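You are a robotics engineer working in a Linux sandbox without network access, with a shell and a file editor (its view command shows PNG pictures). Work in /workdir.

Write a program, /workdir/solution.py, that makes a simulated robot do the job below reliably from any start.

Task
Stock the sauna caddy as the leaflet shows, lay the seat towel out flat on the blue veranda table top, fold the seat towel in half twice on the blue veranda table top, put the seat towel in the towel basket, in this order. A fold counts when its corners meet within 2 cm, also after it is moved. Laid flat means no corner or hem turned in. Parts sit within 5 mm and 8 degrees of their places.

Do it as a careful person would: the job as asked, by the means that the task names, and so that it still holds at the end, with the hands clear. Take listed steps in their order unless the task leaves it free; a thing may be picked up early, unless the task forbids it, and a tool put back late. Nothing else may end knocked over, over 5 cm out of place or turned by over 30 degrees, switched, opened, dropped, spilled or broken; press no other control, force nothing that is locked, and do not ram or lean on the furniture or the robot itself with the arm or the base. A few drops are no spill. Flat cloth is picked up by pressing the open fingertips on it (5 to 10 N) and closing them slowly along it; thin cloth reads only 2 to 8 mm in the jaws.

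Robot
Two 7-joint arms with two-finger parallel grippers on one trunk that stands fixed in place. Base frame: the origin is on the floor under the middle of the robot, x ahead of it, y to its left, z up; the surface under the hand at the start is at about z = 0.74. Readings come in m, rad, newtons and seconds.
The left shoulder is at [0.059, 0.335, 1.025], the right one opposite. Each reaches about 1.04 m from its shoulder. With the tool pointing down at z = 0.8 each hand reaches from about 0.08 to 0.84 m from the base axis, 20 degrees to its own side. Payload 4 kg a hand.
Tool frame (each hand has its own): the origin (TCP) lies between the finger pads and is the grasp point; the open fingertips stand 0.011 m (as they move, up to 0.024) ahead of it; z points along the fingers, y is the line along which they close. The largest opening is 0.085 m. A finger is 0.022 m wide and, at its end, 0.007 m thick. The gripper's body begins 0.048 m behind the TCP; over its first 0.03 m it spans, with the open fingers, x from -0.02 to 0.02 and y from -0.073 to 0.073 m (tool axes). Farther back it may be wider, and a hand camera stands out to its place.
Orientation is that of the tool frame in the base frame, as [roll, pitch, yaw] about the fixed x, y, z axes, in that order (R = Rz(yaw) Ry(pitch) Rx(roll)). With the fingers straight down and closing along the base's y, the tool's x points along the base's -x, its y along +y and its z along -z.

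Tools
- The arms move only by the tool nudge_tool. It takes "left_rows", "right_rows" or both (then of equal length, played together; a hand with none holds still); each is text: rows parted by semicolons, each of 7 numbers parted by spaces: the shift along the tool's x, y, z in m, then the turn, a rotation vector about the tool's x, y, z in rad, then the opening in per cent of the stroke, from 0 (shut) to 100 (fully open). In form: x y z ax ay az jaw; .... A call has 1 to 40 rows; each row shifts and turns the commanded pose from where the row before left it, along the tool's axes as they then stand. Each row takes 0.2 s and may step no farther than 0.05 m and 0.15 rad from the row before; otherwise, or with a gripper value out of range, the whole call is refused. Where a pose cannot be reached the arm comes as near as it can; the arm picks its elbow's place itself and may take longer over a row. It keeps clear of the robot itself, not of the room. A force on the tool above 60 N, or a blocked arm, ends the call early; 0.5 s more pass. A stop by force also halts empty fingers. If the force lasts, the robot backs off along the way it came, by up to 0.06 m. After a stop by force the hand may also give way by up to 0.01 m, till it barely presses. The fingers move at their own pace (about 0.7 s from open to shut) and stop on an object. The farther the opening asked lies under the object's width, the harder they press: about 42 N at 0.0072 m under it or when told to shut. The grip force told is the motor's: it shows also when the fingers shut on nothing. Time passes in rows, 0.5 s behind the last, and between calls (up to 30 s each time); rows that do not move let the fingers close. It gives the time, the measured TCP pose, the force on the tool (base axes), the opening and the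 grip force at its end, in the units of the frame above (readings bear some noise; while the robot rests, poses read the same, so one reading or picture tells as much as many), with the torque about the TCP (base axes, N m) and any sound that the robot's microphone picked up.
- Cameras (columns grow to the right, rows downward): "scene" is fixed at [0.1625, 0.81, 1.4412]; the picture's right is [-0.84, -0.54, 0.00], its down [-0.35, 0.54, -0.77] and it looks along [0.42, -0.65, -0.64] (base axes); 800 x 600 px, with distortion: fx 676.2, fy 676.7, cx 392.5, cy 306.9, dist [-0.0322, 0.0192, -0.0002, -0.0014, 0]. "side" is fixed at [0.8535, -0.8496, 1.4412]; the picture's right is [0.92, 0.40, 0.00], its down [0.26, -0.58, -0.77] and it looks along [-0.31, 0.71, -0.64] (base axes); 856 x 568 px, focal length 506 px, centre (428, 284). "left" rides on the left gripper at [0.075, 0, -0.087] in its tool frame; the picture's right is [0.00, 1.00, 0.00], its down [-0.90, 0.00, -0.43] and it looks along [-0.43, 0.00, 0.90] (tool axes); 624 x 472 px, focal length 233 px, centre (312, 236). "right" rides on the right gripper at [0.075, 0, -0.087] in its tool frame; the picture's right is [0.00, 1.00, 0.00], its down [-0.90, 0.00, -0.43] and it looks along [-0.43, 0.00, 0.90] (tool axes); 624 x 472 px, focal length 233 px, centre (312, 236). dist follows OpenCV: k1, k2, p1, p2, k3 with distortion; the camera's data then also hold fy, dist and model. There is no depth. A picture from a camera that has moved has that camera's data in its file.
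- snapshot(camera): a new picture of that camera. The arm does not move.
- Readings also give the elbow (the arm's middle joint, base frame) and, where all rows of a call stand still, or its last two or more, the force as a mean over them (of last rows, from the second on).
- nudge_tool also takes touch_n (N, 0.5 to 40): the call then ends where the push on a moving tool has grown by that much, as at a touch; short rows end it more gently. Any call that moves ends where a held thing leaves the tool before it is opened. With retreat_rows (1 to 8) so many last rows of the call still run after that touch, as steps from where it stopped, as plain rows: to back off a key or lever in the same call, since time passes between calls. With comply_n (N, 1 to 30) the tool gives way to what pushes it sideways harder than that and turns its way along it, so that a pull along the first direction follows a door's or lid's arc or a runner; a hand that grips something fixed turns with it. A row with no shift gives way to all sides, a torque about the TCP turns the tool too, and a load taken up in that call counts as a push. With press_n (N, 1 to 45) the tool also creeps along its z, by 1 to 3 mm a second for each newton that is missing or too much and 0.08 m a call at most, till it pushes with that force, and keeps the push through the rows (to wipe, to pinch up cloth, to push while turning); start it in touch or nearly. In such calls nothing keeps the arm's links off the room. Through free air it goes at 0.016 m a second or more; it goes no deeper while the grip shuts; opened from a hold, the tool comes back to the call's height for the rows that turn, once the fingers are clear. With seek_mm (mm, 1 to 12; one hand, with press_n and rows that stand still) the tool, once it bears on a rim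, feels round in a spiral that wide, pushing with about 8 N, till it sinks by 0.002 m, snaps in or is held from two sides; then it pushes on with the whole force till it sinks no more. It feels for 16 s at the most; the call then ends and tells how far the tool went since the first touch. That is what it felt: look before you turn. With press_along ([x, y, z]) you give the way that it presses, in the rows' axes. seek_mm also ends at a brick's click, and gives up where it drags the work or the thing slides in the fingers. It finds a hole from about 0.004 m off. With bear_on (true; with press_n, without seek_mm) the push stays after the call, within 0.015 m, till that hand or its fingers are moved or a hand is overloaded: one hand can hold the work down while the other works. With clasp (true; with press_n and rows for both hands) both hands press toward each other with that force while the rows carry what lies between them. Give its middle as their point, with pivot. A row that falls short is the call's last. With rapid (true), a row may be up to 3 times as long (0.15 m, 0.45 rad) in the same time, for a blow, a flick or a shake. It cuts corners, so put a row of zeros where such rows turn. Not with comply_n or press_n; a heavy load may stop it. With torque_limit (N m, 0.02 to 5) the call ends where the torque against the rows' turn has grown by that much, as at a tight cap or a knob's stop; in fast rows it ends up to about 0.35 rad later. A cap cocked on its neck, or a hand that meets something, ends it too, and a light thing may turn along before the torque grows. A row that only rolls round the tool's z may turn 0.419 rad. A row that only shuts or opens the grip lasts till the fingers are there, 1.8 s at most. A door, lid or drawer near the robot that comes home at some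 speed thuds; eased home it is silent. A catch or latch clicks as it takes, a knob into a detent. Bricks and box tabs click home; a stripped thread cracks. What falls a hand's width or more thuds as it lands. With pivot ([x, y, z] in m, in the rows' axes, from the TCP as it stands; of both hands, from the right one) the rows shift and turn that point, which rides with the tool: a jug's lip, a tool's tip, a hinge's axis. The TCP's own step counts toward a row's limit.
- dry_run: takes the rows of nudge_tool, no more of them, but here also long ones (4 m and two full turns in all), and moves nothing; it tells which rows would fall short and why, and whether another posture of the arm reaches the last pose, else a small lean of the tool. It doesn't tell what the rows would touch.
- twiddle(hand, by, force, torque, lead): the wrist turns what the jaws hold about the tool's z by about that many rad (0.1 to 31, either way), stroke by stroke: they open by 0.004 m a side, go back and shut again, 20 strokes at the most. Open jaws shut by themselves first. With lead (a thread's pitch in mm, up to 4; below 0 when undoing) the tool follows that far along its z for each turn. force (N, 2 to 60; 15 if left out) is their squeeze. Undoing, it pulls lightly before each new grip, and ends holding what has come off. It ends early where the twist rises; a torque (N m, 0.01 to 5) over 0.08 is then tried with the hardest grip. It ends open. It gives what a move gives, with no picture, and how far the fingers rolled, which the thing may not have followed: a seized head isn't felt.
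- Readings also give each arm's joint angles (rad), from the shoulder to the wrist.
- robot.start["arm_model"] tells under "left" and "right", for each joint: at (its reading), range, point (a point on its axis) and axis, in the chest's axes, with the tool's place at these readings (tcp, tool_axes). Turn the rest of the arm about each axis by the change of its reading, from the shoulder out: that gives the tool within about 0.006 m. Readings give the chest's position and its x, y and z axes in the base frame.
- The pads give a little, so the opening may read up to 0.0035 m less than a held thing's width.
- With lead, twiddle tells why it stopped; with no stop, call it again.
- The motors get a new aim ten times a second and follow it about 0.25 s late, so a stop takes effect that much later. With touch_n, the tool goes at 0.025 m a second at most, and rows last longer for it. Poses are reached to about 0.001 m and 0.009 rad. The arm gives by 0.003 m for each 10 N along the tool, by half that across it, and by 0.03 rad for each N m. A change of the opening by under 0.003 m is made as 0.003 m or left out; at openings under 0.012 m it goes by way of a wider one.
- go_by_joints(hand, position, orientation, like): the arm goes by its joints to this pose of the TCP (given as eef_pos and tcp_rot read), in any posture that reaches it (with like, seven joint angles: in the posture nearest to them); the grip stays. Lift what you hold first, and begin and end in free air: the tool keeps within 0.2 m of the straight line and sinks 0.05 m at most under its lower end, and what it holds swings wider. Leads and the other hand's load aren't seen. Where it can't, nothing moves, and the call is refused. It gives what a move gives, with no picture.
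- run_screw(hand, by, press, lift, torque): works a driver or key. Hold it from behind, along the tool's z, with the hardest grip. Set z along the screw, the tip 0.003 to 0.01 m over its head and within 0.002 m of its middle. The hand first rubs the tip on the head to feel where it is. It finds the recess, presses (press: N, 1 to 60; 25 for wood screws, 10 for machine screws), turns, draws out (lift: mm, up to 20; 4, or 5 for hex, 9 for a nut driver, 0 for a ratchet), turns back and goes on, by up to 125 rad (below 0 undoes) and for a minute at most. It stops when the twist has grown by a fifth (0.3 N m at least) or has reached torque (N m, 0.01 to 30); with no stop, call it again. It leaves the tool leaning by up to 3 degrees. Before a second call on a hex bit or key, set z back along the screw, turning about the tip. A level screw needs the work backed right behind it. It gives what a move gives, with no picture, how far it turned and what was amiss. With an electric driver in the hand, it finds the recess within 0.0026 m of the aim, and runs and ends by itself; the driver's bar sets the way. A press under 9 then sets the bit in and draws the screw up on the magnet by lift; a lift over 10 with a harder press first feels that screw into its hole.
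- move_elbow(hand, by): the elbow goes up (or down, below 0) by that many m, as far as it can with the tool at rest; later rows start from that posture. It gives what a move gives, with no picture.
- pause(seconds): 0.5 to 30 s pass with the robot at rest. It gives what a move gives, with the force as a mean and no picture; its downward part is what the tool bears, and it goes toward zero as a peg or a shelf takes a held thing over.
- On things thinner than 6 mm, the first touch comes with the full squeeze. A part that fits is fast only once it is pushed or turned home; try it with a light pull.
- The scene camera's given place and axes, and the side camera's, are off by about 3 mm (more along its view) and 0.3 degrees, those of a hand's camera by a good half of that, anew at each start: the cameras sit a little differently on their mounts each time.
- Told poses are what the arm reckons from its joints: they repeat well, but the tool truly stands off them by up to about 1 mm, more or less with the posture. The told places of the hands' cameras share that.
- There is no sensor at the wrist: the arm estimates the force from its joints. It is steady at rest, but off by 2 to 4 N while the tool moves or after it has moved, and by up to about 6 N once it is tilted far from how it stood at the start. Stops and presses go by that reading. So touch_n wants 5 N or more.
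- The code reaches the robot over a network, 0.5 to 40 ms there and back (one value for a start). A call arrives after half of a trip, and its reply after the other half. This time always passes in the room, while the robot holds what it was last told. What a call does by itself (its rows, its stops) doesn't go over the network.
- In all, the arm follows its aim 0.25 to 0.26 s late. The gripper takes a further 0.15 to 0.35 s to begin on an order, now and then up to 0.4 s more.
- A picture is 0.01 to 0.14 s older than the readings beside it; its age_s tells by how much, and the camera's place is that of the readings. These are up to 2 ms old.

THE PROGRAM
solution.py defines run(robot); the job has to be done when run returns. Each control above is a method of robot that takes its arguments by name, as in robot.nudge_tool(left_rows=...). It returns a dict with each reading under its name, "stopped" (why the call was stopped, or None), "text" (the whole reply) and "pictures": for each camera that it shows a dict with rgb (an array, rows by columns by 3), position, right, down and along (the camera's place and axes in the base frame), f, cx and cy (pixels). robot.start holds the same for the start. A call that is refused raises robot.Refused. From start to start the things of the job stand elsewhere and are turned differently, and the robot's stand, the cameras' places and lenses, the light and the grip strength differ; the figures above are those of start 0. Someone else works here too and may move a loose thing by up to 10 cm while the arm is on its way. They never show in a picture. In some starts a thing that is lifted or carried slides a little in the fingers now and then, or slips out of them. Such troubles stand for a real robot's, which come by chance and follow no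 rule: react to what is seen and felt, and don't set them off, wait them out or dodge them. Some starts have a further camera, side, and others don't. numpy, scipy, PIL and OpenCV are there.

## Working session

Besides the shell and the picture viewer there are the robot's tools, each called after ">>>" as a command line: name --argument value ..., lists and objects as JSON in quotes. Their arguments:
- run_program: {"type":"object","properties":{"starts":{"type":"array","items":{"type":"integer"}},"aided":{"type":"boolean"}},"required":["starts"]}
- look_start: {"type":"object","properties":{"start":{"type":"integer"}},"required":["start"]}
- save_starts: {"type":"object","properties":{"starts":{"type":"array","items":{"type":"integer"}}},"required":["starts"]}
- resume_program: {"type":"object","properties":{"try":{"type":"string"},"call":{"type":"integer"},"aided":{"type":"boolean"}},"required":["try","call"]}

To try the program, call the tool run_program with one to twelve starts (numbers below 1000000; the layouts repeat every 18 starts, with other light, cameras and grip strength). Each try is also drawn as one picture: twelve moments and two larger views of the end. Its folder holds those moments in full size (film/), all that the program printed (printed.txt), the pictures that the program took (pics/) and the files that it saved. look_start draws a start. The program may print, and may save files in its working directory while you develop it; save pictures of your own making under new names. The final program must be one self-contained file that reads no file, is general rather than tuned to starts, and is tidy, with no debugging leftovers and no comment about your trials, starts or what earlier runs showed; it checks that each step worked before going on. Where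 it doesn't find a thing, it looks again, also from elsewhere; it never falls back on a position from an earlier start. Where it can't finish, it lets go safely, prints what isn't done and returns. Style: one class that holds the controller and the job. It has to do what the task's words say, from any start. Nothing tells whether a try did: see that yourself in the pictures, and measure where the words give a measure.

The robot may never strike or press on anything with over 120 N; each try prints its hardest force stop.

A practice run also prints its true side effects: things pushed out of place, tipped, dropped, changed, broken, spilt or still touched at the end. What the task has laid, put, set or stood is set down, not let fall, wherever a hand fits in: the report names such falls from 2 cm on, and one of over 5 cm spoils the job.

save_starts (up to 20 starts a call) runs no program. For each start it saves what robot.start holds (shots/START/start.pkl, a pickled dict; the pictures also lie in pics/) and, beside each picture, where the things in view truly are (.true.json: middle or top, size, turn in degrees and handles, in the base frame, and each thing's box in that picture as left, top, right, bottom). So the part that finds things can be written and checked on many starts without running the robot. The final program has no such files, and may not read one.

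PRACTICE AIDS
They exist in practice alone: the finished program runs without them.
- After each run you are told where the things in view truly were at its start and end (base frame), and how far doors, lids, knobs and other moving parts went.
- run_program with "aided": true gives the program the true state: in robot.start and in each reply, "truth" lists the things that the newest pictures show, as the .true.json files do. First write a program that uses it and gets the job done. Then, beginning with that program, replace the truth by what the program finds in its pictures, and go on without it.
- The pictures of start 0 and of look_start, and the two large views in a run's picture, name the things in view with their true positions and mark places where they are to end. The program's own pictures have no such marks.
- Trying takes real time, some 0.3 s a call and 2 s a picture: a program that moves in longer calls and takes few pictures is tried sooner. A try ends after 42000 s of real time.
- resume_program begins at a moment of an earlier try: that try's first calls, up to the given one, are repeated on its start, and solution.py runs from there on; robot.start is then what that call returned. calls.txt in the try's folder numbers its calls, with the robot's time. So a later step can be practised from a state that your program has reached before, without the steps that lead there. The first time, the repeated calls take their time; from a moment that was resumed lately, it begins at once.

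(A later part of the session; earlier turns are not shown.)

View /workdir/v/a.png

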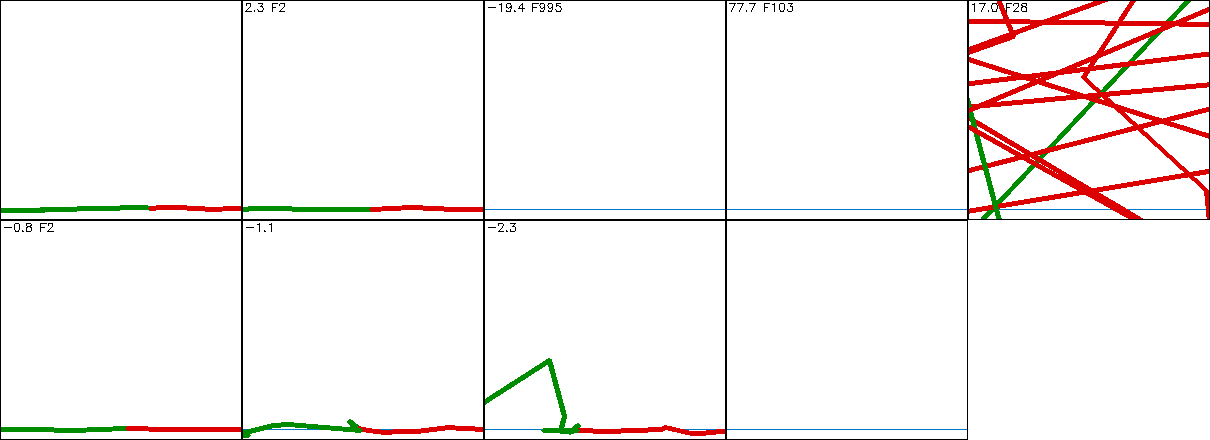

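```bash
cd /workdir; ls; ls dev dev/sim; cat solution.py; wc -l dev/*.py
```

```text
dev
lg.sh
pics
runs
shots
solution.py
start0
v
dev:
__pycache__
air.py
al.py
av.py
both.py
c1.py
c2.py
cc.py
core.py
core_012.py
core_032.py
core_037.py
core_040.py
core_051.py
core_053.py
core_078.py
core_083.py
core_084.py
core_089.py
core_092.py
corn.py
count.txt
cp.py
crop.py
devjob.py
ex.py
f2.py
fake.py
geo.py
hp.py
hp2.py
hv.py
ir1.py
ir10.py
ir11.py
ir12.py
ir13.py
ir14.py
ir15.py
ir16.py
ir17.py
ir18.py
ir2.py
ir3.py
ir4.py
ir5.py
ir6.py
ir7.py
ir8.py
ir9.py
j1.py
j2.py
last.py
layouts.pkl
lays.py
lg.py
lib0.py
mb.py
mont.py
o2.py
part.py
pk.py
rd.py
res.py
rounds.py
sc.py
sc2.py
sidev.py
sim
st.py
story.py
t1.py
t10.py
t11.py
t12.py
t13.py
t14.py
t15.py
t16.py
t17.py
t18.py
t19.py
t2.py
t3.py
t4.py
t5.py
t6.py
t7.py
t8.py
t9.py
ti.py
top.py
tw1.py
tw2.py
tw3.py
variants.txt
whole.py
wv.py
zoom.py

dev/sim:
MUJOCO_LOG.TXT
model.py
t0.py
t1.py
import sys; sys.path.insert(0, '/workdir/dev')
from whole import run
     25 dev/air.py
      8 dev/al.py
     12 dev/av.py
     13 dev/both.py
     36 dev/c1.py
     34 dev/c2.py
     12 dev/cc.py
   1601 dev/core.py
   1234 dev/core_012.py
   1306 dev/core_032.py
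   1395 dev/core_037.py
   1408 dev/core_040.py
   1446 dev/core_051.py
   1397 dev/core_053.py
   1427 dev/core_078.py
   1494 dev/core_083.py
   1510 dev/core_084.py
   1585 dev/core_089.py
   1601 dev/core_092.py
     10 dev/corn.py
     52 dev/cp.py
      8 dev/crop.py
     52 dev/devjob.py
     85 dev/ex.py
     56 dev/f2.py
     25 dev/fake.py
     20 dev/geo.py
      8 dev/hp.py
     15 dev/hp2.py
     14 dev/hv.py
     25 dev/ir1.py
     29 dev/ir10.py
     37 dev/ir11.py
     13 dev/ir12.py
     53 dev/ir13.py
     19 dev/ir14.py
     32 dev/ir15.py
     27 dev/ir16.py
     26 dev/ir17.py
     25 dev/ir18.py
     41 dev/ir2.py
     17 dev/ir3.py
     70 dev/ir4.py
     27 dev/ir5.py
     35 dev/ir6.py
     32 dev/ir7.py
     21 dev/ir8.py
     30 dev/ir9.py
     67 dev/j1.py
     15 dev/j2.py
      6 dev/last.py
     16 dev/lays.py
     16 dev/lg.py
     56 dev/lib0.py
     34 dev/mb.py
     16 dev/mont.py
    106 dev/o2.py
      8 dev/part.py
     11 dev/pk.py
     28 dev/rd.py
     41 dev/res.py
     16 dev/rounds.py
     51 dev/sc.py
      9 dev/sc2.py
     10 dev/sidev.py
      3 dev/st.py
     28 dev/story.py
     16 dev/t1.py
     16 dev/t10.py
     13 dev/t11.py
     15 dev/t12.py
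     33 dev/t13.py
     26 dev/t14.py
     37 dev/t15.py
     12 dev/t16.py
     19 dev/t17.py
     44 dev/t18.py
     13 dev/t19.py
     20 dev/t2.py
     22 dev/t3.py
     17 dev/t4.py
     20 dev/t5.py
     32 dev/t6.py
     25 dev/t7.py
     14 dev/t8.py
     16 dev/t9.py
     41 dev/ti.py
     12 dev/top.py
     96 dev/tw1.py
    141 dev/tw2.py
     51 dev/tw3.py
     35 dev/whole.py
      8 dev/wv.py
      9 dev/zoom.py
  19788 total
```

```bash
cd /workdir; cat dev/whole.py; cat dev/j2.py | head -120
```

```text
"""whole job with logs"""
from ex import *
import os
class W(R):
    LIMIT = 3600
    ROUNDS = 16; DEPTH = 0.046; SWEEP0 = ((0.004, 0.01), (0.05, 0.008)); SWEEP1 = ((0.012, 0.012), (0.034, 0.012)); SWEEP2 = ((0.004, 0.014), (0.004, 0.05))
    ASIDE = 0.006; OVER2 = -0.004; DIAG = 0.77; MARGIN = 0.06; INSET2 = 0.07; JPIN = 0.046; LOW = 0.0015; ARCH = (0.0,)
    INSET0 = 0.019; CHEWS = 3; CHEW = (0.005, 0.009); MOST = 0.007; LAX = 0.002; LEAST = 0.0036; SINK = 0.065; RIDGE = 0.058; CUT = 0.01
    def closeup(s, hand, tip):
        s.look_down(hand, np.array(tip[:2]), 0.84)
    def inspect(s, tag, corners):
        c = s.true_corners(tag)
        if tag != 'flat':
            d = cdist(c, c) + np.eye(4)
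            s.note('==', tag, spread(c) if tag == 'quarter' else np.sort(np.round(1000 * d.min(1)))[::2])
        s.note('AT', tag, s.robot.n)
        if tag == 'quarter' and corners is not None: s.closeup('left', corners[np.argmin(corners.sum(1))] + 0.02); s.park('left')
    def pinch(s, *a, **k):
        ok = super().pinch(*a, **k); s.save(); return ok
    def finish(s):
        s.look_down('right', s.basket[:2], 0.95); c = s.true_corners('stowed'); t = s.truth()
        s.closeup('right', s.basket[:2] + 0.1 * heading(s.basket[2] - bearing(TOWEL))); s.park('right')
        way = unit(c.mean(0)[:2] - t['centre'][:2])
        s.note('== stowed', spread(c), 'dir', round(np.degrees(wrap(bearing(way) - s.basket[2] + bearing(TOWEL)))), 'centre', np.round(1000 * within(s.basket, t['centre'][:2])))
def main(j):
    k = counter()
    j.__dict__.update(v := dict(MARGIN=(0.06, 0.07)[k % 2])); j.note('VAR', v)
    j.home('right')
    ok = j.stock_caddy(); j.note('STOCKED', ok)
    j.park('left')
    if ok and j.find_site():
        done = j.tend_towel()
        if done: j.finish()
        print('done', done)
run = guard(main, W)
"""lip lays and folds from a resumed state"""
from whole import *
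def main(j):
    k = counter(); v = VARIANTS[k % len(VARIANTS)]
    j.restore(v.get('FROM', '012_start11')); j.__dict__.update(v); j.note('VAR', v); place = j.site
    for step in v['DO'].split() + ['']:
        cloth = j.see_towel(place); j.tell('round')
        if step in ('flip', 'far', 'near', 'side', 'peel'): j.spread(cloth, 0, step)
        if step == 'halve': j.halve(j.lies_as(cloth, TOWEL, 0.06, 0.06)); j.inspect('half', None)
        if step == 'smooth': j.smooth(cloth, j.lies_as(cloth, TOWEL, 0.06, 0.06), 0.0)
        if step == 'second': j.fold_second(j.lies_as(cloth, (TOWEL[0], TOWEL[1] / 2), 0.06, 0.06), 0); j.inspect('quarter', None)
        if step == 'stow' and j.stow(j.lies_as(cloth, np.array(TOWEL) / 2, 0.06, 0.06)): return j.finish()
        if step == 'tend' and j.tend_towel(v.get('STAGE', 0)): return j.finish()
VARIANTS = eval(open('/workdir/dev/variants.txt').read())
run = guard(main, W)
```

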